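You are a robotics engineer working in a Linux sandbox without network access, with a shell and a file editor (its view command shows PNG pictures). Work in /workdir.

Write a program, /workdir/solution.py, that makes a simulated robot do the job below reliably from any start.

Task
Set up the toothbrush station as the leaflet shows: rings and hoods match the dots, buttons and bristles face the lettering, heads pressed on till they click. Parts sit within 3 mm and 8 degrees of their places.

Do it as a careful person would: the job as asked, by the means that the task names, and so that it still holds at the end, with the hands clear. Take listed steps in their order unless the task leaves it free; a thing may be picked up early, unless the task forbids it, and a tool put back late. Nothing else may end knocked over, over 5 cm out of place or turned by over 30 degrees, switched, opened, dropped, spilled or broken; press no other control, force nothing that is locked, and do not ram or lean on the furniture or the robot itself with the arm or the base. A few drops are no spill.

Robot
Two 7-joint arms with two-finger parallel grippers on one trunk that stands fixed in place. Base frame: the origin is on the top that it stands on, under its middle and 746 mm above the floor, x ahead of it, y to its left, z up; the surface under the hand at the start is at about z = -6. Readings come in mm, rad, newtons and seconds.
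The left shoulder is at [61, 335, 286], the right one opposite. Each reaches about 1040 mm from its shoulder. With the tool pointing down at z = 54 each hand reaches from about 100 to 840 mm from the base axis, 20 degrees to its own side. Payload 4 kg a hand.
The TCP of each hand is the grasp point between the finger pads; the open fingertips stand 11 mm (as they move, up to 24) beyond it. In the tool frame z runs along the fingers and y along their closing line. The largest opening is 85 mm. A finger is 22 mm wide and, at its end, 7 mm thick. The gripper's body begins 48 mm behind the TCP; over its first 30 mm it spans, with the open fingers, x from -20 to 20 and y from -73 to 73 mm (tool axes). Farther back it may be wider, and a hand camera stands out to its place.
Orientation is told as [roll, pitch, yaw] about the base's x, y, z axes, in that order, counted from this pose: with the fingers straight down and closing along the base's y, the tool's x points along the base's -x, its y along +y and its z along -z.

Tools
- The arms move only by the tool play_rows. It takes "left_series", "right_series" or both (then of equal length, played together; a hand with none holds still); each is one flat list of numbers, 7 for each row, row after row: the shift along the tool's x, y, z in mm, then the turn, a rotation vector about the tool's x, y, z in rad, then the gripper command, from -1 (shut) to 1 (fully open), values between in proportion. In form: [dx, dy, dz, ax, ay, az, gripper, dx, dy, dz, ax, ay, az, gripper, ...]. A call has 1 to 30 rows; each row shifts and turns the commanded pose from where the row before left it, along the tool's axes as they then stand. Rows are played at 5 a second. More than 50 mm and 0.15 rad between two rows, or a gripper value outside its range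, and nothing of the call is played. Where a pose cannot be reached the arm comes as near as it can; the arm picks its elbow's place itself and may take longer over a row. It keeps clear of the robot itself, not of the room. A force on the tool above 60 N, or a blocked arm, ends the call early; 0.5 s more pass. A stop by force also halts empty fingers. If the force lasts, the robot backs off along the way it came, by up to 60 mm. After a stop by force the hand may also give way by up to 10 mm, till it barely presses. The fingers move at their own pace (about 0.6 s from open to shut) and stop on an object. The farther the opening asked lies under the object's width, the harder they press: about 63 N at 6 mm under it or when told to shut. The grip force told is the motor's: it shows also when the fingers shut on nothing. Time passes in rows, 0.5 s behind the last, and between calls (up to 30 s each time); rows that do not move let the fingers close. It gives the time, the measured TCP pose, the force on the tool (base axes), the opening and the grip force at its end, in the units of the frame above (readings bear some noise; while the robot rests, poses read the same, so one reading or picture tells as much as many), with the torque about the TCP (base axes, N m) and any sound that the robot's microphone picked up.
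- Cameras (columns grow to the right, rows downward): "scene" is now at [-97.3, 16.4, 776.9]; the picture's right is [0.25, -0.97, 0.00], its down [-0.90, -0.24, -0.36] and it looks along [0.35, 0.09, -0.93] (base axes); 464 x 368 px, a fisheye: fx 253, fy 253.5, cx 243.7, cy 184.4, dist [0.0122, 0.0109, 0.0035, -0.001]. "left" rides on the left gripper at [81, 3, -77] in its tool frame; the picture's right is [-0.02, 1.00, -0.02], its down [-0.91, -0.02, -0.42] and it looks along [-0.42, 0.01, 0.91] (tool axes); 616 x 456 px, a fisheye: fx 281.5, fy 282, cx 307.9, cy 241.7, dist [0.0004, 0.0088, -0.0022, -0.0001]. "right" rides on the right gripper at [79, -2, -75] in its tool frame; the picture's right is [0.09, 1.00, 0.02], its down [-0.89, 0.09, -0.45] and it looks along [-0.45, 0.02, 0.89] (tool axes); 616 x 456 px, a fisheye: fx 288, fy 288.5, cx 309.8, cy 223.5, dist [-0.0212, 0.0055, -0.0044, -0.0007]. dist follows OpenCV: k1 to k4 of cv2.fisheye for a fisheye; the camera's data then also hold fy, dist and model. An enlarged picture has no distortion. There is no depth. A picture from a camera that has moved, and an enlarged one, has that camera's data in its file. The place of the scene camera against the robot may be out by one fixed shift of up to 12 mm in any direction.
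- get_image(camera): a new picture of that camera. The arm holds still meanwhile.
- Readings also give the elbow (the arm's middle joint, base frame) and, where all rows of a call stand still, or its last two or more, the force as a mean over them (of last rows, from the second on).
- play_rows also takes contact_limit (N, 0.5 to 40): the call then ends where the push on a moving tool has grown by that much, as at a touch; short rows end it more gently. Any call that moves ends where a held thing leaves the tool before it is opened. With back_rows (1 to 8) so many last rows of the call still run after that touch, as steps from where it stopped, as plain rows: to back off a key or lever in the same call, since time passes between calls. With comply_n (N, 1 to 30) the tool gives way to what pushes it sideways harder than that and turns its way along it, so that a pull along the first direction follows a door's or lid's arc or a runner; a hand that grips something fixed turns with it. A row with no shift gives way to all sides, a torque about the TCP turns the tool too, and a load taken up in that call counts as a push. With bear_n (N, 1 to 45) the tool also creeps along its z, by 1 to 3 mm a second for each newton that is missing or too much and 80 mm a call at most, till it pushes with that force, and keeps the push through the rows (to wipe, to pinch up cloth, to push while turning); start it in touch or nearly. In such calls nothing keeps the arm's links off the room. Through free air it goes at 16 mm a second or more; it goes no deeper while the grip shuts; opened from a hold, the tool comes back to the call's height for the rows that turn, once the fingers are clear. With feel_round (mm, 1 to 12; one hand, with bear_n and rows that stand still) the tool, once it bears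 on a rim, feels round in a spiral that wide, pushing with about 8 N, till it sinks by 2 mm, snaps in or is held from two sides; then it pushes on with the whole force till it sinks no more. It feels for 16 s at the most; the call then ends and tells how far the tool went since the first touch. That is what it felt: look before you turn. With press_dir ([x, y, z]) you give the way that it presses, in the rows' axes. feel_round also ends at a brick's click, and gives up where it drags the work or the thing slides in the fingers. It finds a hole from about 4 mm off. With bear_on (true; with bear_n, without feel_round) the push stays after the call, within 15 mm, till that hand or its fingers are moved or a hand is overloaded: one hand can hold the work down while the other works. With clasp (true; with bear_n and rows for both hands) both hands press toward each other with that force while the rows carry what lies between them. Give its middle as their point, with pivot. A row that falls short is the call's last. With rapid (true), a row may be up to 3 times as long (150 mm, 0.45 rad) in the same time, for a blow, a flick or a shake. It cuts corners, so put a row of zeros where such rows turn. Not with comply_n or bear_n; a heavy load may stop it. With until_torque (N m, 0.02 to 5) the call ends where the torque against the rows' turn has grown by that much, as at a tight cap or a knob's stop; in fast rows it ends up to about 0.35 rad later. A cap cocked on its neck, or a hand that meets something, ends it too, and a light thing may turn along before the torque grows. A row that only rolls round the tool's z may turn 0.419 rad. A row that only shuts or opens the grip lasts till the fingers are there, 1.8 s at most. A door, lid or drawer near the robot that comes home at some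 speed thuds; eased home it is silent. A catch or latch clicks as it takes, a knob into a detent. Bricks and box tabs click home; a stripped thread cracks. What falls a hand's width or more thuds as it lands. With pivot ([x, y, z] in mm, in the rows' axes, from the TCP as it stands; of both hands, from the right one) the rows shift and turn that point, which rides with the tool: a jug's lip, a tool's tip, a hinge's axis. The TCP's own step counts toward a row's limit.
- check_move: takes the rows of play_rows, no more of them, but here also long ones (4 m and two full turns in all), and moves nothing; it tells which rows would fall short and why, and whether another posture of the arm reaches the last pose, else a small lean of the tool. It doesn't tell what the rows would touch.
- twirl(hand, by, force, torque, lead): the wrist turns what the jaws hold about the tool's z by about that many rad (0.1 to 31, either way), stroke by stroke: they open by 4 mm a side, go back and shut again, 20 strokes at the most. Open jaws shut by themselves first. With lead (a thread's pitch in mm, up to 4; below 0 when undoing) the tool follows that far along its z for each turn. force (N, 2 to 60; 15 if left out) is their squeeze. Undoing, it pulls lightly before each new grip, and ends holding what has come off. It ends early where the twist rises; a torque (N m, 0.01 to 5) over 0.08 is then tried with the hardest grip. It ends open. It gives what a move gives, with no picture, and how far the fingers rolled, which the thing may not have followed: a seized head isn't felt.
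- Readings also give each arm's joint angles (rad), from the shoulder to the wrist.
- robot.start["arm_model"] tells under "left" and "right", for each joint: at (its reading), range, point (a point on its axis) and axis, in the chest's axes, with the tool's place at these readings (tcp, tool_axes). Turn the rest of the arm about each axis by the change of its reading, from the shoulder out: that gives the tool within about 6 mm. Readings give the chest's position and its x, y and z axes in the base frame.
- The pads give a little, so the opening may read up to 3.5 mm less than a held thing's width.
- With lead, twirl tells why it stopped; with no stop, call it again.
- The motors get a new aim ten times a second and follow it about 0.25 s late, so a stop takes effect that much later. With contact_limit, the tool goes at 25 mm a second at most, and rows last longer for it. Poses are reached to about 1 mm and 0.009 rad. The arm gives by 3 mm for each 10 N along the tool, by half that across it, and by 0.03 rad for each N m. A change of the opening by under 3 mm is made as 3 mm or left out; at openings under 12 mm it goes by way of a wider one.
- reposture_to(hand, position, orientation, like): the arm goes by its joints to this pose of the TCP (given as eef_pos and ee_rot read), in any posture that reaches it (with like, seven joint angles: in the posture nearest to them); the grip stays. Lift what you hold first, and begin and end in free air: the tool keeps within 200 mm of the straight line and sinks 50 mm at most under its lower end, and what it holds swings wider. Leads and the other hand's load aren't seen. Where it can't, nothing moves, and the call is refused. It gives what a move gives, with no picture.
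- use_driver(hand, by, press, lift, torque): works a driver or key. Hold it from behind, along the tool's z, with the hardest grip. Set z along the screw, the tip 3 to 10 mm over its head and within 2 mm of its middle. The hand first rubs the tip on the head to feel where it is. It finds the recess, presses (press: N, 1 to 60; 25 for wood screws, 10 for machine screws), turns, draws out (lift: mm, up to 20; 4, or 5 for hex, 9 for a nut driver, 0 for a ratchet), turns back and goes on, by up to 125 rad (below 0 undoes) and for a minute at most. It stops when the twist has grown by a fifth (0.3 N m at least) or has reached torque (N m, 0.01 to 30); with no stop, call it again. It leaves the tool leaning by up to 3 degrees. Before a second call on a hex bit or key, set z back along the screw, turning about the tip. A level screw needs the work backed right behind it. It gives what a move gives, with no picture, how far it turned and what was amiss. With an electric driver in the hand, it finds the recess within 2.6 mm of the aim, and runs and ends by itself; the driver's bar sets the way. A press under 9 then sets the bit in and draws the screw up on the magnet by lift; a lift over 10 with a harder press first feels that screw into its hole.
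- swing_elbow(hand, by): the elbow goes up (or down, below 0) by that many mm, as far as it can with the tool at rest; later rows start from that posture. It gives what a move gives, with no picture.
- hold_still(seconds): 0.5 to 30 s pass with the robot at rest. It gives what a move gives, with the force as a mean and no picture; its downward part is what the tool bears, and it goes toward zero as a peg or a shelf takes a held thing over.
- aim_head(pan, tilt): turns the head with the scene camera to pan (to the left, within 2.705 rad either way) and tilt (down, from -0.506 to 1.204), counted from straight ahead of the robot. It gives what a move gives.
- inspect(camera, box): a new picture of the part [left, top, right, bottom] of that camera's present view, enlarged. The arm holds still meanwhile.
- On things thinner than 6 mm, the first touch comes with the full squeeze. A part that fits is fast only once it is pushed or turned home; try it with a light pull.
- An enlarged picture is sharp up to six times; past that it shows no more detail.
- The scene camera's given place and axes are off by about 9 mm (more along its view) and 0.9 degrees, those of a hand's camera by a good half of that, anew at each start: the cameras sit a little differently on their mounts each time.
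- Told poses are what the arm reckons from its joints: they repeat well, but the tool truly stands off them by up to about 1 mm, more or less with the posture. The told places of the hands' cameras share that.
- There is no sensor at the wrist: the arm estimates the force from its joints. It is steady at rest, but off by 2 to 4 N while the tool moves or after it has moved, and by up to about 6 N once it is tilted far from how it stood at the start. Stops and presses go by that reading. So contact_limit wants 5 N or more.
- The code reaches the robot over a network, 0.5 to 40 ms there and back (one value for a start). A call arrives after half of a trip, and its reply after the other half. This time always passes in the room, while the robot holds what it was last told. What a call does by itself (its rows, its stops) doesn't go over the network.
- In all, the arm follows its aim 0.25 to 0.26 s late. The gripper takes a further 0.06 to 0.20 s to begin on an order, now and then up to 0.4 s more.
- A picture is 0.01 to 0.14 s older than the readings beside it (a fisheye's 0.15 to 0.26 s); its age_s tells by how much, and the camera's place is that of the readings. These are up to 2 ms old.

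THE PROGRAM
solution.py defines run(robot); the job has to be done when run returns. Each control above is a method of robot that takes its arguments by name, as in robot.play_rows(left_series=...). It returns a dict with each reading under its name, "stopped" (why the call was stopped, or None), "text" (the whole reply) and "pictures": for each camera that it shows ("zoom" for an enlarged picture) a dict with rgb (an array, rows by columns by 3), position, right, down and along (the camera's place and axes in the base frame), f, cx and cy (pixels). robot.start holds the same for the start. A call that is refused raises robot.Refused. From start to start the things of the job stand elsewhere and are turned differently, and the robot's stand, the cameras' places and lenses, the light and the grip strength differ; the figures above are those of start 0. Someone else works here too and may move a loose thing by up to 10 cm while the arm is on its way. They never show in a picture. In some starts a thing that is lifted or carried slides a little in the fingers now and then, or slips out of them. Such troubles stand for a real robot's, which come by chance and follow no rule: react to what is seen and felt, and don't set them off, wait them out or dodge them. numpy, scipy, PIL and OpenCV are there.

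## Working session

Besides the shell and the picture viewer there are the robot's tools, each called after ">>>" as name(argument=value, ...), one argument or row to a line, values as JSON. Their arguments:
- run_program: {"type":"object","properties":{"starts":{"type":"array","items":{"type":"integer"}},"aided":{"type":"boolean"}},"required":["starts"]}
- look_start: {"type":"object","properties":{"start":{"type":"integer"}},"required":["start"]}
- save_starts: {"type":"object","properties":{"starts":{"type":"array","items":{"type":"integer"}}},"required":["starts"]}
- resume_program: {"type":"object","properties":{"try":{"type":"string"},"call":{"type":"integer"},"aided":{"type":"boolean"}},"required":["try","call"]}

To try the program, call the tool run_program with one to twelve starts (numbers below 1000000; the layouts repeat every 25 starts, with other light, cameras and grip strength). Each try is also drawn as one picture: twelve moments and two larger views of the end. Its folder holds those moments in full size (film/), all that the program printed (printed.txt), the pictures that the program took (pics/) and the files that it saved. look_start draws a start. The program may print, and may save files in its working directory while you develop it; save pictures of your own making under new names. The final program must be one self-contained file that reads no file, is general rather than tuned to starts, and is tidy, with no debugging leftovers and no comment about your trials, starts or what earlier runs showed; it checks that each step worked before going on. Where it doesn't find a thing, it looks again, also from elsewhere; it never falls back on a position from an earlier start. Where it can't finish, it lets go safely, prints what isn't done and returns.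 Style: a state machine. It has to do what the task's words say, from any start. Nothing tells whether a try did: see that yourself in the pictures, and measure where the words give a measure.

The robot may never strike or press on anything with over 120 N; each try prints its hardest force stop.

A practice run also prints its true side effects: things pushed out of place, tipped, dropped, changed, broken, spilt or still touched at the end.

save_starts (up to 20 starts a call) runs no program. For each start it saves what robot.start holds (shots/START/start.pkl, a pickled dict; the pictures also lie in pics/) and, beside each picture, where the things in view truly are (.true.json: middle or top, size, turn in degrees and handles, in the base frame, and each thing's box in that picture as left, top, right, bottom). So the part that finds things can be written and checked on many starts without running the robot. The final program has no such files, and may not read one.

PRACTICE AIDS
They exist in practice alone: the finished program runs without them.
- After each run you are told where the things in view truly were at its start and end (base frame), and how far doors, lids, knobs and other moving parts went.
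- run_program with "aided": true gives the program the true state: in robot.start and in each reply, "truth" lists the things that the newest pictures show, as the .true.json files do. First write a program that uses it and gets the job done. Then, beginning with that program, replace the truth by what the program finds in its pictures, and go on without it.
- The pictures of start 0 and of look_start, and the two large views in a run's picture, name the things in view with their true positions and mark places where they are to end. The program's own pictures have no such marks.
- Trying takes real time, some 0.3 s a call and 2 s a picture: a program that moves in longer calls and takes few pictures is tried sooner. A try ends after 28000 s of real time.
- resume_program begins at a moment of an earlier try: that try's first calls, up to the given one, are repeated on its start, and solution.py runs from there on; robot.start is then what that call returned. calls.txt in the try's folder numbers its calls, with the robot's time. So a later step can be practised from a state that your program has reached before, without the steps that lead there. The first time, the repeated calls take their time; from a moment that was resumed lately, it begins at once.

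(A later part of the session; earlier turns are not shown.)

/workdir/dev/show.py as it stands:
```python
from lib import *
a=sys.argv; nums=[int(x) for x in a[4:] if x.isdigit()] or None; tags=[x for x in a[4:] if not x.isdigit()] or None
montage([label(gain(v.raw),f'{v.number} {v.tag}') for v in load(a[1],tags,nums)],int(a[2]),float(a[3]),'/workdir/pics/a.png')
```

View /workdir/start0/pics/000_scene.png

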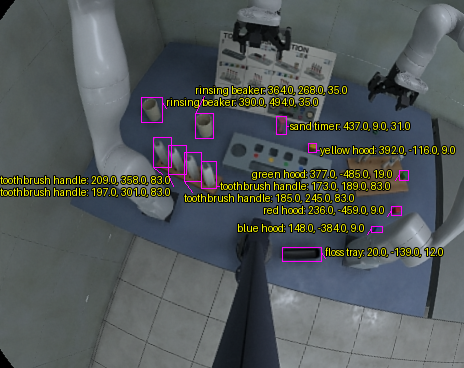

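```bash
cd /workdir && grep -E '^( \*|==|!!|wall)|REFUSED' runs/023_start28/log.txt | cut -c1-230 | head -90
```

```text
== #115 timer  left cost 1.8 tilt 0.00 0.00 w 22.3 36 grasp [ 0.    0.   73.47] (457.8 293.0 -2.6 | 0.0° lean 0.0°) cpu 0.3
 * track timer True [-2.12  0.2   0.09] 0.0° [0.83 0.85]  TRUTH-err [-0.3 -0.8 -0.1] -0.0° tilt 0
 * track timer True [0.   0.2  0.28] -0.0° [0.94 0.84]  TRUTH-err [-0.5 -0.6  0.2] -0.0° tilt 0
 * aim timer foot [ 0.1  -1.09 -0.2 ] rot [-0.45  0.36 -0.  ] [0.94 0.72]  TRUTH-err [-0.6  1.  -0.3] 0.0° tilt 0 goal [-0.78  1.1  -0.13]
 * insert timer [-1.06 -0.15 -0.16] RELEASE clicks 0
 * track timer True [-0.85  0.04  0.11] 0.0° [0.86 0.89]  TRUTH-err [-0.7  1.1  0.4] 0.0° tilt 0
== #133 tray  left cost 5.5 tilt 0.00 0.00 w 29.4 43 grasp [ 0.    0.   46.09] (15.0 -191.6 -2.3 | 70.6° lean 0.0°) cpu 0.1
 * track tray True [-4.43 -6.81 -0.06] 0.4° [0.65 0.9 ]  TRUTH-err [-0.5  0.6 -0.5] 0.0° tilt 0
 * track tray True [-0.5  -0.36  0.03] 0.2° [0.84 0.95]  TRUTH-err [-1.   0.2 -0.5] 0.2° tilt 0
 * aim tray foot [-0.33 -2.21 -0.34] rot [ 1.04  0.99 -0.15] [0.83 0.94]  TRUTH-err [-1.4 -1.   0.7] -0.4° tilt 0 goal [-1.16 -0.71 -0.24]
 * insert tray [-0.89 -0.08  0.7 ] RELEASE clicks 0
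 * track tray True [-0.28  0.47  0.02] 0.1° [0.84 0.96]  TRUTH-err [-1.2 -0.8 -0.4] -0.2° tilt 0
 * inspect timer OK [-0.46 -0.92  0.52] 0.0° lean 0.2° [0.85 0.88]  TRUTH-err [ 0.5 -1.   0.9] 0.0° tilt 0
 * inspect tray OK [ 0.25 -0.91 -0.17] -0.3° lean 1.6° [0.91 0.95]  TRUTH-err [ 0.5 -1.4 -0.4] -0.6° tilt 0
== #160 beaker  left cost 1.8 tilt 0.00 0.00 w 49.7 64 grasp [ 0.    0.   71.43] (352.8 234.9 -2.1 | 0.0° lean 0.0°) cpu 0.5
 * track beaker True [-1.54 -0.19 -0.1 ] 0.0° [0.83 0.51]  TRUTH-err [ 0.2 -0.3 -0. ] -0.0° tilt 0
 * track beaker True [-0.   -0.   -0.64] 0.0° [0.92 0.6 ]  TRUTH-err [ 0.1 -0.3 -0.6] -0.0° tilt 0
 * aim beaker foot [-1.03 -1.09  0.16] rot [-0.24  0.08  0.  ] [0.92 0.63]  TRUTH-err [-1.5  0.4 -1.8] 0.0° tilt 0 goal [-0.86  0.85 -0.1 ]
 * insert beaker [-0.35 -0.43 -1.27] RELEASE clicks 0
 * track beaker True [ 0.67  0.02 -0.49] 0.0° [0.9  0.76]  TRUTH-err [ 0.1  0.5 -0.4] -0.0° tilt 0
== #180 beaker  right cost 3.7 tilt 0.25 0.25 w 49.7 64 grasp [ 2.5   0.   71.11] (104.0 225.1 -2.7 | 0.0° lean 0.0°) cpu 0.3
 * track beaker True [ 0.38 -1.08 -0.09] 0.0° [0.9 0.4]  TRUTH-err [ 1.4 -0.  -0.5] 0.0° tilt 0
 * track beaker False [0. 0. 0.] 0.0° [0.06 0.01] 
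!! approach -> SEARCH #188 beaker ['beaker']
== #195 beaker  right cost 4.4 tilt 0.50 0.50 w 49.7 64 grasp [ 4.84  0.   70.19] (11.2 249.2 -2.2 | 0.0° lean 0.0°) cpu 0.2
 * track beaker True [ 0.64 -0.11 -0.03] 0.0° [0.86 0.41]  TRUTH-err [ 1.8 -0.9 -0. ] -0.0° tilt 0
 * track beaker True [0.38 0.8  0.08] -0.0° [0.92 0.59]  TRUTH-err [ 2.2 -0.2  0.1] -0.0° tilt 0
 * aim beaker foot [-4.34 -1.1  -2.02] rot [ 0.58 -2.82 -0.04] [0.7  0.77]  TRUTH-err [ 3.3 -0.9 -1.6] 0.0° tilt 2 goal [ 0.37 -0.55  0.22]
 * insert beaker [ 0.5   0.16 -2.01] RELEASE clicks 0
 * track beaker True [-1.7  -0.53 -0.08] -0.0° [0.89 0.78]  TRUTH-err [ 0.6 -1.9  0.3] 0.0° tilt 0
 * inspect beaker OK [ 0.4  -0.29 -0.52] -0.0° lean 0.6° [0.95 0.66]  TRUTH-err [ 0.8 -0.7 -0.3] -0.0° tilt 0
 * inspect beaker OK [-1.21 -0.33  0.5 ] -0.0° lean 0.5° [0.92 0.61]  TRUTH-err [ 0.8 -1.1  0.7] 0.0° tilt 0
== #221 handle  left cost 2.5 tilt 0.00 0.00 w 24.2 38 grasp [  0.     0.   113.34] (243.9 193.0 3.4 | -19.6° lean 0.0°) cpu 1.6
 * track handle True [ 0.83 -0.04 -0.05] -1.8° [0.76 0.9 ]  TRUTH-err [ 2.8 -0.1  0.1] -2.4° tilt 0
 * track handle True [ 0.07  0.68 -0.17] -0.9° [0.76 0.93]  TRUTH-err [ 2.8  0.4 -0. ] -3.3° tilt 0
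 * aim handle foot [-15.76  -0.71   1.91] rot [ 0.28 -7.42 -0.56] [0.5  0.77]  TRUTH-err [ 7.3 -3.  -3.7] -0.9° tilt 2 goal [0.26 0.01 0.07]
 * insert handle [ 0.35 -0.53 14.9 ] AIM clicks 0
!! insert -> AIM #243 handle []
 * aim handle foot [0. 0. 0.] rot [0. 0. 0.] [0.49 0.75]  TRUTH-err [ 6.3 -3.3 -4.8] -0.4° tilt 8 goal [ 0.21  0.06 -0.12]
 * insert handle [ 0.01 -0.28 15.29] AIM clicks 0
!! insert -> AIM #247 handle []
 * aim handle foot [0. 0. 0.] rot [0. 0. 0.] [0.49 0.74]  TRUTH-err [ 6.2 -3.2 -4.8] -0.5° tilt 8 goal [-1.4   0.33 -0.14]
 * insert handle [ 0.02  0.95 15.41] AIM clicks 0
!! insert -> AIM #251 handle []
 * aim handle foot [0. 0. 0.] rot [0. 0. 0.] [0.48 0.8 ]  TRUTH-err [ 6.6 -3.2 -5.6] -0.4° tilt 8 goal [ 1.53 -0.38 -0.13]
 * insert handle [-0.21 -0.14 15.1 ] AIM clicks 0
!! insert -> AIM #255 handle []
 * aim handle foot [0. 0. 0.] rot [0. 0. 0.] [0.49 0.77]  TRUTH-err [ 7.  -3.3 -5.3] -0.4° tilt 9 goal [-2.58  0.54 -0.17]
 * insert handle [-0.5   0.14 15.63] AIM clicks 0
!! insert -> AIM #259 handle []
 * aim handle foot [0. 0. 0.] rot [0. 0. 0.] [0.48 0.78]  TRUTH-err [ 6.2 -3.1 -4.9] -0.5° tilt 9 goal [ 2.96 -0.35 -0.13]
 * insert handle [-1.15  0.43 14.9 ] CARRY clicks 0
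 * aim handle foot [ 2.88 -0.41  0.11] rot [ 0.31  1.58 -0.3 ] [0.52 0.8 ]  TRUTH-err [ 3.2  5.4 -4.4] -0.1° tilt 9 goal [-40.41 324.77  -5.47]
 * insert handle [-0.13 -0.14 11.98] RELEASE clicks 0
 * track handle False [0. 0. 0.] 0.0° [0.27 0.9 ]  TRUTH-err [  0.8 -15.8  -9.7] -10.5° tilt 19
!! verify -> SEARCH #273 handle ['handle']
== #293 handle  left cost 4.1 tilt 0.25 0.25 w 24.2 38 grasp [  0.     3.21 112.94] (271.3 346.8 3.1 | 2.2° lean 0.0°) cpu 0.6
 * track handle True [-2.14 -1.15  0.03] 0.0° [0.85 0.89]  TRUTH-err [-0.8 -1.3 -0.1] 0.2° tilt 0
 * track handle True [0.8  0.15 0.06] -0.0° [0.91 0.92]  TRUTH-err [-0.3 -1.2 -0. ] 0.2° tilt 0
 * aim handle foot [-0.36 -2.29 -0.44] rot [ 0.72  0.5  -0.  ] [0.84 0.8 ]  TRUTH-err [-1.4  0.1 -0.2] -0.5° tilt 1 goal [-0.35  0.76 -0.44]
 * insert handle [-0.01  0.25 -0.01] RELEASE clicks 0
 * track handle True [0.06 0.74 0.02] -0.0° [0.9  0.92]  TRUTH-err [-0.2  0.1 -0.7] 0.7° tilt 0
== #316 handle  left cost 8.2 tilt 0.25 0.25 w 24.9 32 grasp [  3.2    0.   132.42] (262.0 295.6 3.3 | -10.8° lean 0.0°) cpu 0.6
 * track handle True [-0.15  0.91 -0.01] 0.0° [0.89 0.89]  TRUTH-err [0.9 0.5 0.1] 3.2° tilt 0
 * track handle True [-0.37 -0.42 -0.02] 0.0° [0.92 0.93]  TRUTH-err [0.6 0.4 0.1] 3.2° tilt 0
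 * aim handle foot [-0.55 -0.84 -0.1 ] rot [-0.53  0.18 -0.  ] [0.87 0.93]  TRUTH-err [ 2.3 -0.5  0.3] 2.7° tilt 0 goal [ 0.75 -0.06  0.02]
 * insert handle [ 0.88  0.13 -0.24] RELEASE clicks 0
 * track handle True [ 0.55  0.04 -0.02] -0.0° [0.85 0.9 ]  TRUTH-err [ 2.  -0.8 -0.3] 2.7° tilt 0
== #336 handle  left cost 3.7 tilt 0.25 0.25 w 27.0 41 grasp [ -3.17   0.   112.78] (253.1 243.7 3.0 | -176.5° lean 0.0°) cpu 0.3
 * track handle True [-0.96  1.51 -0.02] 0.0° [0.84 0.87]  TRUTH-err [ 0.1  1.2 -0.2] 2.5° tilt 0
 * track handle True [-0.13 -0.25 -0.06] 0.0° [0.91 0.93]  TRUTH-err [-0.1  1.2 -0.2] 2.5° tilt 0
!! grasp -> SEARCH #345 handle ['handle']
== #360 handle  left cost 5.0 tilt 0.65 0.65 w 27.0 41 grasp [ -7.75  -0.   110.56] (252.2 245.2 3.5 | -178.2° lean 0.0°) cpu 0.4
 * track handle True [-0.74  1.86 -0.03] 0.0° [0.74 0.76]  TRUTH-err [ 0.4  2.  -0.8] 1.8° tilt 1
 * track handle True [-0.74 -1.28 -0.04] 0.0° [0.86 0.89]  TRUTH-err [-0.4  1.5 -0.8] 1.8° tilt 1
!! grasp -> SEARCH #367 handle ['handle']
== #382 handle  left cost 9.5 tilt 0.65 0.65 w 22.1 36 grasp [ -0.     7.91 130.29] (248.4 246.5 3.7 | 172.3° lean 0.0°) cpu 0.4
 * track handle True [-0.05 -0.43  0.05] 0.0° [0.51 0.81]  TRUTH-err [-0.6  0.1 -0.4] -5.7° tilt 3
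 * track handle True [1.13 0.01 0.14] 0.0° [0.5  0.86]  TRUTH-err [ 0.   0.2 -0.3] -5.7° tilt 3
!! EXC aim #396 Halted ['stops so far: 1, the hardest at 66 N', 'stopped in row 6 (left hand): the force on the tool passed its limit at 66 N (the readings are from after the stop); the commanded pose is now the measured one']
!! EXC aim #401 Halted ['stops so far: 2, the hardest at 66 N', 'stopped in row 6 (left hand): the force on the tool passed its limit at 66 N (the readings are from after the stop); the commanded pose is now the measured one']
 * aim handle foot [-0.08 -1.39  0.2 ] rot [ 0.24  0.03 -0.65] [0.87 0.92]  TRUTH-err [ 2.1 -0.6 -0.4] -4.2° tilt 1 goal [-49.53 285.83  -5.02]
 * insert handle [-1.32  0.81 -6.16] RELEASE clicks 0
 * track handle True [-0.37  2.61  0.12] 0.0° [0.59 0.78]  TRUTH-err [2.8 0.8 5.8] -3.7° tilt 0
== #410 handle  left cost 9.8 tilt 0.24 0.25 w 27.0 41 grasp [ -3.17   0.   112.78] (250.2 248.6 4.0 | 172.3° lean 0.4°) cpu 0.4
 * track handle True [ 3.04 -0.86 -0.16] 0.0° [0.8  0.59]  TRUTH-err [ 5.8 -0.1  5.7] -3.7° tilt 0
 * track handle True [-0.06  0.06 -0.36] -0.0° [0.76 0.66]  TRUTH-err [ 5.9 -0.1  5.3] -3.7° tilt 0
!! EXC aim #426 Halted ['stops so far: 3, the hardest at 75 N', 'stopped in row 6 (left hand): the force on the tool passed its limit at 75 N (the readings are from after the stop); the commanded pose is now the measured one']
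!! EXC aim #431 Halted ['stops so far: 4, the hardest at 75 N', 'stopped in row 6 (left hand): the force on the tool passed its limit at 67 N (the readings are from after the stop); the commanded pose is now the measured one']
 * aim handle foot [0. 0. 0.] rot [0. 0. 0.] [0.43 0.82]  TRUTH-err [ -1.3   0.3 -10.4] 0.3° tilt 14 goal [-46.94 287.53  -5.43]
```

```bash
cd /workdir && grep -E '^( \*|==|!!|wall)|REFUSED' runs/021_start28/log.txt runs/022_start28/log.txt -h | cut -c1-200 | grep -E 'aim|track' | head -120
```

```text
 * track timer True [-1.62  0.31  0.08] 0.0° [0.84 0.86]  TRUTH-err [ 0.2 -0.6 -0.1] -0.0° tilt 0
 * track timer True [0.01 0.19 0.17] -0.0° [0.95 0.81]  TRUTH-err [ 0.1 -0.4  0.1] -0.0° tilt 0
 * track timer True [-0.48  0.2   0.12] -0.0° [0.82 0.89]  TRUTH-err [ 0.1 -0.4 -0. ] -0.0° tilt 0
 * track tray True [-3.79 -6.56 -0.07] -0.3° [0.64 0.89]  TRUTH-err [ 0.4  0.8 -0.8] 0.0° tilt 0
 * track tray True [-0.77 -0.52 -0.03] 0.1° [0.83 0.96]  TRUTH-err [-0.4  0.3 -0.9] 0.1° tilt 0
 * track tray True [-0.03  0.13 -0.07] 0.1° [0.82 0.95]  TRUTH-err [-0.5 -0.9 -0.9] -0.2° tilt 0
 * track beaker True [-1.14  0.19 -0.09] 0.0° [0.85 0.52]  TRUTH-err [ 0.7 -0.1 -0.4] -0.0° tilt 0
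 * track beaker True [-0.08 -0.22 -0.56] 0.0° [0.93 0.61]  TRUTH-err [ 0.5 -0.2 -1. ] -0.0° tilt 0
 * track beaker True [ 0.91 -0.86 -0.48] 0.0° [0.91 0.79]  TRUTH-err [-0.2 -0.3 -1. ] -0.0° tilt 0
 * track beaker True [ 0.32 -0.72 -0.03] 0.0° [0.91 0.44]  TRUTH-err [ 1.3  0.3 -0.7] 0.0° tilt 0
 * track beaker True [ 0.03 -0.04 -0.09] 0.0° [0.94 0.54]  TRUTH-err [ 1.3  0.3 -0.8] 0.0° tilt 0
 * track beaker True [-0.37 -0.26 -0.17] -0.0° [0.87 0.81]  TRUTH-err [ 0.7 -0.5  0. ] 0.0° tilt 0
 * track handle True [-1.31  0.01 -0.02] 0.0° [0.86 0.9 ]  TRUTH-err [ 0.5 -0.3 -0.1] 0.1° tilt 0
 * track handle True [ 0.24 -0.17 -0.06] -0.0° [0.92 0.92]  TRUTH-err [ 0.5 -0.4 -0.1] 0.1° tilt 0
 * track handle True [ 0.18 -0.36  0.02] -0.0° [0.88 0.92]  TRUTH-err [-0.2 -0.9 -1.4] 0.7° tilt 0
 * track handle True [-1.06 -0.12  0.02] 0.0° [0.88 0.91]  TRUTH-err [ 0.4 -0.3 -0.2] 2.4° tilt 0
 * track handle True [0.26 0.21 0.03] -0.0° [0.89 0.93]  TRUTH-err [ 0.4 -0.2 -0.2] 2.4° tilt 0
 * track handle True [ 0.33  0.57 -0.  ] 0.0° [0.89 0.92]  TRUTH-err [-0.3 -0.5 -1.1] -0.3° tilt 0
 * track handle True [-1.68  0.46  0.01] 0.0° [0.91 0.89]  TRUTH-err [ 0.5  0.1 -0.1] 3.3° tilt 0
 * track handle True [-0.25 -0.22 -0.06] -0.0° [0.91 0.92]  TRUTH-err [ 0.3  0.1 -0.1] 3.3° tilt 0
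 * track handle True [-1.02 -0.83 -0.05] -0.0° [0.87 0.9 ]  TRUTH-err [ 0.5 -0.1 -0.9] 2.7° tilt 0
 * track handle True [-1.87  1.16  0.02] 0.0° [0.89 0.9 ]  TRUTH-err [ 0.2 -0.1 -0.5] 1.2° tilt 0
 * track handle True [-0.04 -0.25 -0.01] 0.0° [0.92 0.92]  TRUTH-err [ 0.1 -0.2 -0.5] 1.2° tilt 0
 * track handle True [-0.15 -0.32  0.05] 0.0° [0.84 0.92]  TRUTH-err [-0.4 -1.4 -0.9] 0.7° tilt 0
 * track blue ring True [ 0.02  1.53 -0.  ] 0.0° [0.92 0.75]  TRUTH-err [-1.1  0.9 -0.4] 0.0° tilt 0
 * track blue ring True [-0.12 -0.35  0.21] -0.0° [0.93 0.49]  TRUTH-err [-1.2  0.5 -0.2] 0.0° tilt 0
 * track blue ring True [-0.35  0.33  0.01] -0.0° [0.91 0.88]  TRUTH-err [ 0.6 -2.  -1.3] 0.0° tilt 0
 * track green ring True [-0.16  0.67  0.01] 0.0° [0.92 0.84]  TRUTH-err [-1.1 -0.2 -0.9] 0.0° tilt 0
 * track green ring True [-0.15  1.    0.12] 0.0° [0.93 0.81]  TRUTH-err [-1.3  0.8 -0.8] 0.0° tilt 0
 * track green ring True [-0.45  0.54  0.  ] -0.0° [0.92 0.58]  TRUTH-err [-1.2 -0.7 -0.8] 0.0° tilt 0
 * track yellow ring True [-0.19  1.51  0.  ] 0.0° [0.92 0.21]  TRUTH-err [-0.7  0.3 -0.5] -0.0° tilt 0
 * track yellow ring True [0.08 0.35 0.05] -0.0° [0.95 0.34]  TRUTH-err [-0.7  0.7 -0.4] -0.0° tilt 0
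 * track yellow ring True [0.4  0.12 0.03] -0.0° [0.94 0.49]  TRUTH-err [-0.2 -0.8 -0.4] -0.0° tilt 0
 * track red ring True [-0.6   1.61 -0.02] 0.0° [0.89 0.83]  TRUTH-err [-1. -0.  0.] 0.0° tilt 0
 * track red ring True [-0.21 -0.06  0.06] -0.0° [0.95 0.81]  TRUTH-err [-1.2 -0.1  0.1] 0.0° tilt 0
 * track red ring True [ 0.35 -0.1   0.02] -0.0° [0.91 0.92]  TRUTH-err [ 0.6 -1.8 -0.9] 0.0° tilt 0
 * track head True [-0.27  1.5  -0.01] 0.7° [0.75 0.82] 
 * track head True [-0.24 -0.27 -0.07] 0.6° [0.81 0.81] 
 * track head True [ 0.37  1.42 -0.02] 0.9° [0.77 0.83] 
 * track head True [-0.64 -0.12 -0.05] 0.2° [0.82 0.83] 
 * track head True [-0.81  0.54 -0.01] 0.5° [0.88 0.94] 
 * track head True [-0.7   0.87 -0.01] 0.6° [0.8  0.87] 
 * track head True [-0.19  0.04 -0.06] -0.3° [0.86 0.92] 
 * track head True [-0.88  0.62 -0.  ] -0.4° [0.89 0.95] 
 * track head True [0.83 0.79 0.  ] -2.2° [0.87 0.85] 
 * track head True [ 0.22  0.69 -0.02] 0.6° [0.87 0.88] 
 * track head True [1.62 1.51 0.04] -0.3° [0.87 0.9 ] 
 * track head True [-0.62  1.14 -0.  ] 3.4° [0.78 0.84] 
 * track head True [-0.23 -0.22 -0.07] -1.1° [0.87 0.84] 
 * track head True [-0.78  0.83  0.01] -0.5° [0.89 0.95] 
 * track blue hood True [-0.94  0.81 -0.01] -0.6° [0.86 0.7 ]  TRUTH-err [-1.4 -0.3  0.6] -0.6° tilt 0
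 * track blue hood True [0.   0.06 0.09] 0.0° [0.93 0.85]  TRUTH-err [-1.3 -0.5  0.8] -0.2° tilt 0
 * track blue hood True [-0.06 -0.65  0.2 ] 0.3° [0.77 0.66]  TRUTH-err [-0.5 -2.6 -2.5] -0.3° tilt 0
 * track green hood True [ 0.22 -0.13 -0.01] 1.4° [0.88 0.72]  TRUTH-err [ 0.9 -0.8 -0.1] 1.4° tilt 0
 * track green hood True [ 0.02 -0.05  0.09] -0.0° [0.92 0.81]  TRUTH-err [ 0.7 -0.4  0.1] -0.4° tilt 0
 * track green hood True [-0.19  0.58  0.17] 0.3° [0.86 0.83]  TRUTH-err [ 0.7  0.8 -2.3] 0.4° tilt 1
 * track yellow hood True [ 0.16  0.34 -0.  ] 0.9° [0.87 0.84]  TRUTH-err [-0.1 -0.5 -0.5] 1.3° tilt 0
 * track yellow hood True [0.06 0.01 0.08] -0.2° [0.92 0.91]  TRUTH-err [-1.5  0.4 -0.3] 0.3° tilt 0
 * track yellow hood True [-1.22  0.4   0.19] 0.6° [0.81 0.61]  TRUTH-err [-2.   0.7 -2.2] 0.4° tilt 0
```

```bash
cd /workdir && sed -n '/== #336/,/== #410/p' runs/023_start28/log.txt | grep -v '   err' | grep -v '^ =' | cut -c1-210 | head -90
```

```text
== #336 handle  left cost 3.7 tilt 0.25 0.25 w 27.0 41 grasp [ -3.17   0.   112.78] (253.1 243.7 3.0 | -176.5° lean 0.0°) cpu 0.3
>> APPROACH #336
   #337 555.1 play 3  l [291.0, -88.2, 329.3] [-0.011, -0.251, 1.409] F [1.3, 0.3, -1.7] Tz 0.06 o 40.9 0.0 q [1.1, 0.6, -0.0, 1.0, 0.2, 1.7, 0.6]  
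   #338 558.4 repo 0  l [256.1, 244.7, 329.7] [0.002, -0.25, -3.082] F [1.7, -2.7, 0.4] Tz -0.02 o 40.9 0.1 q [0.4, -0.1, 0.1, 1.9, -0.1, 1.6, -0.3]  
   #339 559.9 play 5  l [256.0, 244.2, 197.1] [0.0, -0.251, -3.084] F [1.4, -0.2, -0.8] Tz 0.0 o 40.9 0.0 q [0.4, 0.1, 0.1, 2.2, -0.1, 1.1, -0.3]  
   look #340 APPROACH handle
 * track handle True [-0.96  1.51 -0.02] 0.0° [0.84 0.87]  TRUTH-err [ 0.1  1.2 -0.2] 2.5° tilt 0
   #341 561.1 play 3  l [255.3, 245.5, 183.8] [0.0, -0.251, -3.084] F [1.2, -0.7, 0.5] Tz -0.04 o 40.9 0.1 q [0.3, 0.1, -0.0, 2.2, -0.1, 1.0, -0.3]  
   look #342 APPROACH handle
 * track handle True [-0.13 -0.25 -0.06] 0.0° [0.91 0.93]  TRUTH-err [-0.1  1.2 -0.2] 2.5° tilt 0
>> GRASP #342
   #343 561.9 play 1  l [255.3, 245.5, 183.9] [0.0, -0.25, -3.084] F [1.2, -0.7, 0.6] Tz -0.04 o 40.9 0.0 q [0.3, 0.1, -0.0, 2.2, -0.1, 1.0, -0.3]  
   #344 563.9 play 14 {'contact_limit': 8} l [255.6, 246.1, 158.9] [0.002, -0.251, -3.084] F [1.0, 0.7, 2.4] Tz 0.17 o 40.9 0.0 q [0.3, 0.2, -0.0, 2.2, -0.1, 0.9, -0.3] stopped in row 7 (left hand): the force o
   #345 565.0 play 3  l [255.3, 245.9, 183.8] [0.002, -0.25, -3.084] F [0.1, 0.0, -3.0] Tz 0.12 o 41.2 0.1 q [0.3, 0.1, -0.0, 2.2, -0.1, 1.0, -0.3]  
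!! grasp -> SEARCH #345 handle ['handle']
>> SEARCH #345
   #346 566.3 play 4  l [254.7, 246.2, 329.4] [0.002, -0.246, -3.084] F [2.6, -0.9, -2.3] Tz 0.02 o 40.9 0.1 q [0.3, -0.1, -0.0, 1.9, -0.1, 1.6, -0.3]  
   #347 567.4 play 1  l [254.7, 246.2, 329.0] [0.0, -0.25, -3.084] F [3.2, -0.8, -1.4] Tz -0.02 o 84.8 0.0 q [0.3, -0.1, -0.0, 1.9, -0.1, 1.6, -0.3]  
   #348 575.0 repo 0  l [192.1, 216.1, 329.4] [-0.002, 0.103, 0.541] F [2.4, 0.5, 0.8] Tz 0.3 o 84.8 0.1 q [0.6, -0.3, 0.0, 2.0, -0.1, 1.5, 2.1]  
   #349 576.1 play 3  l [191.7, 215.6, 286.9] [-0.002, 0.103, 0.541] F [1.5, 0.3, -1.5] Tz 0.07 o 84.8 0.1 q [0.6, -0.3, 0.0, 2.2, -0.1, 1.3, 2.1]  
   look #350 SEARCH handle
   #351 576.8 play 1  l [192.4, 216.1, 329.6] [-0.004, 0.101, 0.541] F [0.1, -0.3, -0.1] Tz -0.02 o 84.8 0.1 q [0.6, -0.3, 0.0, 2.0, -0.1, 1.5, 2.1]  
   #352 577.5 play 1  l [192.7, 216.0, 329.5] [-0.001, 0.103, 0.541] F [-0.3, 0.0, -0.2] Tz -0.02 o 84.8 0.0 q [0.6, -0.3, 0.0, 2.0, -0.1, 1.5, 2.1]  
   #353 582.4 repo 0  l [246.4, 107.4, 329.1] [-0.004, -0.098, 1.575] F [1.0, 1.9, 0.9] Tz 0.18 o 84.8 0.0 q [0.8, 0.0, -0.2, 1.8, 0.1, 1.4, 0.6]  
   #354 583.5 play 3  l [246.3, 107.9, 292.8] [0.0, -0.099, 1.572] F [0.4, -0.1, 1.1] Tz 0.3 o 84.8 0.1 q [0.8, 0.0, -0.2, 1.9, 0.1, 1.3, 0.6]  
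   look #355 SEARCH handle
   #356 584.2 play 1  l [246.2, 108.2, 329.5] [-0.002, -0.098, 1.574] F [2.4, 0.6, -1.4] Tz 0.12 o 84.8 0.0 q [0.7, 0.0, -0.2, 1.8, 0.1, 1.4, 0.6]  
   #357 584.9 play 1  l [246.3, 108.2, 329.6] [-0.002, -0.099, 1.573] F [1.8, 0.1, -0.9] Tz 0.12 o 84.8 0.0 q [0.7, 0.0, -0.2, 1.8, 0.1, 1.4, 0.6]  
   #358 591.6 repo 0  l [281.6, 305.3, 329.6] [0.002, 0.099, -1.939] F [1.4, -1.1, 0.1] Tz 0.2 o 84.8 0.0 q [0.2, -0.2, -0.0, 2.0, 0.1, 1.4, -1.5]  
   #359 592.7 play 3  l [281.0, 305.2, 286.4] [0.0, 0.099, -1.939] F [1.3, 0.3, 0.1] Tz 0.22 o 84.8 0.1 q [0.2, -0.2, -0.0, 2.1, 0.1, 1.2, -1.5]  
   look #360 SEARCH handle
>> CHOOSE #360
== #360 handle  left cost 5.0 tilt 0.65 0.65 w 27.0 41 grasp [ -7.75  -0.   110.56] (252.2 245.2 3.5 | -178.2° lean 0.0°) cpu 0.4
>> APPROACH #360
   #361 599.0 play 13  l [259.4, 245.4, 165.3] [0.002, -0.651, -3.116] F [0.6, 0.2, 0.2] Tz 0.02 o 41.2 0.0 q [0.1, 0.5, -0.1, 2.0, -0.1, 1.3, -0.2]  
   look #362 APPROACH handle
 * track handle True [-0.74  1.86 -0.03] 0.0° [0.74 0.76]  TRUTH-err [ 0.4  2.  -0.8] 1.8° tilt 1
   #363 600.2 play 3  l [259.2, 248.2, 183.0] [0.002, -0.649, -3.114] F [1.2, -1.3, -1.4] Tz -0.02 o 41.2 0.0 q [0.1, 0.5, -0.1, 2.0, -0.1, 1.4, -0.2]  
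   look #364 APPROACH handle
 * track handle True [-0.74 -1.28 -0.04] 0.0° [0.86 0.89]  TRUTH-err [-0.4  1.5 -0.8] 1.8° tilt 1
>> GRASP #364
   #365 601.0 play 1  l [258.0, 247.1, 182.9] [0.012, -0.649, -3.121] F [1.4, -0.8, -0.9] Tz 0.03 o 41.2 0.1 q [0.1, 0.5, -0.1, 2.0, -0.1, 1.4, -0.2]  
   #366 603.0 play 14 {'contact_limit': 8} l [257.9, 247.8, 158.1] [0.014, -0.649, -3.121] F [1.4, -1.3, 0.1] Tz 0.2 o 41.6 0.3 q [0.1, 0.5, -0.1, 2.0, -0.1, 1.3, -0.2] stopped in row 7 (left hand): the force o
   #367 604.2 play 3  l [257.9, 247.8, 183.0] [0.012, -0.649, -3.121] F [3.6, -1.5, -2.5] Tz -0.06 o 41.2 0.1 q [0.1, 0.5, -0.1, 2.0, -0.1, 1.4, -0.2]  
!! grasp -> SEARCH #367 handle ['handle']
>> SEARCH #367
   #368 605.5 play 4  l [258.2, 248.1, 329.2] [0.012, -0.644, -3.119] F [1.3, -2.1, -0.9] Tz -0.35 o 41.2 0.0 q [0.1, 0.2, -0.1, 1.7, -0.1, 1.8, -0.2]  
   #369 606.6 play 1  l [257.7, 248.1, 329.0] [0.012, -0.648, -3.119] F [1.3, -1.6, -0.8] Tz -0.24 o 85.1 0.1 q [0.1, 0.2, -0.1, 1.7, -0.1, 1.8, -0.2]  
   #370 613.9 repo 0  l [191.3, 217.3, 329.6] [-0.002, 0.101, 0.541] F [0.9, -0.3, -0.5] Tz -0.08 o 85.1 0.0 q [0.6, -0.3, 0.0, 2.0, -0.1, 1.5, 2.1]  
   #371 615.0 play 3  l [190.5, 217.1, 286.2] [-0.002, 0.101, 0.541] F [1.4, 0.6, 0.9] Tz 0.38 o 85.1 0.1 q [0.6, -0.3, 0.0, 2.2, -0.1, 1.3, 2.1]  
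   look #372 SEARCH handle
   #373 615.8 play 1  l [191.2, 217.3, 329.6] [-0.005, 0.1, 0.541] F [1.4, 0.1, -1.4] Tz 0.0 o 85.1 0.1 q [0.6, -0.3, 0.0, 2.0, -0.1, 1.5, 2.1]  
   #374 616.5 play 1  l [191.3, 217.2, 329.4] [-0.002, 0.101, 0.541] F [1.4, 0.4, -1.5] Tz -0.01 o 85.1 0.1 q [0.6, -0.3, 0.0, 2.0, -0.1, 1.5, 2.1]  
   #375 621.3 repo 0  l [244.9, 109.1, 329.9] [-0.002, -0.096, 1.571] F [-0.2, 2.0, -1.2] Tz 0.04 o 85.1 0.0 q [0.8, 0.0, -0.1, 1.8, 0.1, 1.4, 0.6]  
   #376 622.4 play 3  l [244.9, 108.8, 293.2] [0.0, -0.098, 1.571] F [1.1, -0.1, 0.3] Tz 0.03 o 85.1 0.1 q [0.8, 0.0, -0.1, 1.9, 0.1, 1.3, 0.6]  
   look #377 SEARCH handle
   #378 623.2 play 1  l [244.8, 108.9, 329.9] [-0.004, -0.096, 1.572] F [1.0, 0.9, -1.6] Tz 0.1 o 85.1 0.0 q [0.8, 0.0, -0.1, 1.8, 0.1, 1.4, 0.6]  
   #379 623.9 play 1  l [244.9, 108.6, 329.3] [-0.002, -0.098, 1.571] F [1.1, 1.1, -1.9] Tz 0.12 o 85.1 0.1 q [0.8, 0.0, -0.1, 1.8, 0.1, 1.4, 0.6]  
   #380 630.6 repo 0  l [279.9, 306.7, 329.4] [-0.003, 0.101, -1.943] F [1.2, 0.1, -0.7] Tz 0.02 o 85.1 0.1 q [0.3, -0.2, 0.0, 2.0, 0.1, 1.4, -1.5]  
   #381 631.7 play 3  l [280.0, 306.9, 286.2] [-0.004, 0.101, -1.944] F [1.1, 0.0, 0.2] Tz 0.12 o 85.1 0.0 q [0.2, -0.2, 0.0, 2.1, 0.1, 1.2, -1.5]  
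   look #382 SEARCH handle
>> CHOOSE #382
== #382 handle  left cost 9.5 tilt 0.65 0.65 w 22.1 36 grasp [ -0.     7.91 130.29] (248.4 246.5 3.7 | 172.3° lean 0.0°) cpu 0.4
>> APPROACH #382
   #383 635.7 play 1  l [279.6, 306.8, 329.3] [0.002, 0.103, -1.944] F [1.6, 0.9, -1.7] Tz 0.15 o 35.6 0.2 q [0.2, -0.2, 0.0, 2.0, 0.1, 1.4, -1.5]  
   #384 642.3 repo 0  l [247.7, 239.2, 329.3] [-0.004, -0.647, 1.437] F [1.7, 3.8, -0.9] Tz 0.22 o 35.6 0.0 q [1.0, 0.1, -0.1, 1.9, 0.4, 1.7, 0.6]  
   #385 644.0 play 6  l [247.4, 239.0, 165.4] [-0.002, -0.647, 1.438] F [1.2, 2.1, 0.2] Tz 0.4 o 35.6 0.1 q [1.0, 0.4, -0.0, 2.2, 0.4, 1.1, 0.4]  
   look #386 APPROACH handle
 * track handle True [-0.05 -0.43  0.05] 0.0° [0.51 0.81]  TRUTH-err [-0.6  0.1 -0.4] -5.7° tilt 3
   #387 645.2 play 3  l [247.2, 238.0, 183.5] [-0.002, -0.647, 1.438] F [-0.1, 1.5, -2.1] Tz 0.11 o 35.6 0.0 q [1.0, 0.3, -0.0, 2.2, 0.4, 1.2, 0.4]  
   look #388 APPROACH handle
 * track handle True [1.13 0.01 0.14] 0.0° [0.5  0.86]  TRUTH-err [ 0.   0.2 -0.3] -5.7° tilt 3
>> GRASP #388
   #389 646.0 play 1  l [247.2, 238.1, 183.4] [-0.002, -0.648, 1.437] F [-0.3, 1.6, -2.1] Tz 0.1 o 35.6 0.0 q [1.0, 0.3, -0.0, 2.2, 0.4, 1.2, 0.4]  
   #390 648.7 play 11 {'contact_limit': 8} l [248.0, 238.1, 133.7] [-0.012, -0.649, 1.443] F [1.6, 2.0, 1.3] Tz 0.33 o 35.6 0.0 q [1.0, 0.5, -0.0, 2.2, 0.5, 1.0, 0.3]  
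   #391 649.6 play 1  l [248.0, 238.1, 133.6] [-0.014, -0.649, 1.445] F [2.0, 1.9, 1.1] Tz 0.34 o 22.3 40.4 q [1.0, 0.5, -0.0, 2.2, 0.5, 1.0, 0.3]  
>> LIFT #391
   #392 650.9 play 4  l [247.7, 237.8, 163.7] [-0.012, -0.651, 1.443] F [0.9, 3.0, -3.0] Tz 0.12 o 22.3 53.6 q [1.0, 0.4, -0.0, 2.2, 0.4, 1.1, 0.3]  
>> CARRY #392
   #393 654.9 play 17  l [309.0, -41.4, 311.6] [-0.002, -0.562, 2.974] F [0.9, 0.3, -1.8] Tz 0.1 o 22.3 53.4 q [0.9, 0.7, 0.2, 1.0, -0.4, 1.9, -0.6]  
>> AIM #393
   #394 656.8 play 7  l [308.7, -41.5, 223.7] [-0.004, -0.648, 2.981] F [1.7, -1.9, -0.2] Tz 0.03 o 22.3 54.1 q [0.8, 0.8, 0.2, 1.2, -0.4, 1.8, -0.5]  
   look #395 AIM handle
   #396 658.8 play 7  l [311.9, -41.4, 214.1] [0.021, -0.666, 2.96] F [2.0, -0.9, -0.3] Tz -0.08 o 22.3 53.5 q [0.8, 0.8, 0.2, 1.2, -0.4, 1.8, -0.4] stopped in row 6 (left hand): the force on the tool passed it
!! EXC aim #396 Halted ['stops so far: 1, the hardest at 66 N', 'stopped in row 6 (left hand): the force on the tool passed its limit at 66 N (the readings are from after the stop); the commanded pose is now th
>> RECOVER #396
   #397 659.5 play 1  l [312.0, -41.3, 214.1] [0.023, -0.667, 2.96] F [2.0, -1.1, -0.1] Tz -0.06 o 22.3 53.6 q [0.8, 0.8, 0.2, 1.2, -0.4, 1.8, -0.4]  ['stops so far: 1, the hardest at 66 N']
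>> CARRY #397
   #398 661.0 play 5  l [308.8, -40.7, 311.3] [0.014, -0.485, 2.969] F [2.9, -1.9, -1.2] Tz -0.13 o 22.3 53.9 q [0.9, 0.6, 0.2, 1.1, -0.4, 1.8, -0.6]  ['stops so far: 1, the hardest at 66 N']
>> AIM #398
```

```bash
cd /workdir && grep -E 'look #' runs/023_start28/log.txt | grep handle | tr '\n' ' '
```

```text
   look #227 APPROACH handle    look #229 APPROACH handle    look #241 AIM handle    look #245 AIM handle    look #249 AIM handle    look #253 AIM handle    look #257 AIM handle    look #261 AIM handle    look #268 AIM handle    look #273 VERIFY handle    look #278 SEARCH handle    look #283 SEARCH handle    look #288 SEARCH handle    look #293 SEARCH handle    look #297 APPROACH handle    look #299 APPROACH handle    look #311 AIM handle    look #316 VERIFY handle    look #320 APPROACH handle    look #322 APPROACH handle    look #331 AIM handle    look #336 VERIFY handle    look #340 APPROACH handle    look #342 APPROACH handle    look #350 SEARCH handle    look #355 SEARCH handle    look #360 SEARCH handle    look #362 APPROACH handle    look #364 APPROACH handle    look #372 SEARCH handle    look #377 SEARCH handle    look #382 SEARCH handle    look #386 APPROACH handle    look #388 APPROACH handle    look #395 AIM handle    look #400 AIM handle    look #405 AIM handle    look #410 VERIFY handle    look #414 APPROACH handle    look #416 APPROACH handle    look #425 AIM handle    look #430 AIM handle    look #437 AIM handle    look #442 VERIFY handle    look #447 SEARCH handle    look #452 SEARCH handle    look #457 SEARCH handle    look #463 SURVEY handle    look #464 SURVEY handle    look #465 SURVEY handle    look #466 SURVEY handle    look #467 SURVEY handle    look #468 SURVEY handle    look #472 SURVEY handle    look #473 SURVEY handle    look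 #474 SURVEY handle    look #475 SURVEY handle    look #476 SURVEY handle    look #480 SURVEY handle    look #481 SURVEY handle    look #482 SURVEY handle    look #483 SURVEY handle    look #484 SURVEY handle    look #485 SURVEY handle    look #486 SURVEY handle    look #490 SURVEY handle    look #491 SURVEY handle    look #492 SURVEY handle    look #493 SURVEY handle    look #494 SURVEY handle    look #500 SURVEY handle    look #501 SURVEY handle    look #502 SURVEY handle    look #503 SURVEY handle    look #504 SURVEY handle    look #505 SURVEY handle    look #509 SURVEY handle    look #510 SURVEY handle    look #511 SURVEY handle    look #512 SURVEY handle    look #513 SURVEY handle    look #517 SURVEY handle    look #518 SURVEY handle    look #519 SURVEY handle    look #520 SURVEY handle    look #521 SURVEY handle    look #525 SURVEY handle    look #526 SURVEY handle    look #527 SURVEY handle    look #528 SURVEY handle    look #529 SURVEY handle    look #543 APPROACH handle    look #545 APPROACH handle    look #553 VERIFY handle 
```

```bash
cd /workdir && python dev/show.py 023_start28 3 0.42 227 229 241 340 342 395 && python -c "
from PIL import Image; print(Image.open('/workdir/pics/a.png').size)"
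```

```text
(777, 518)
```

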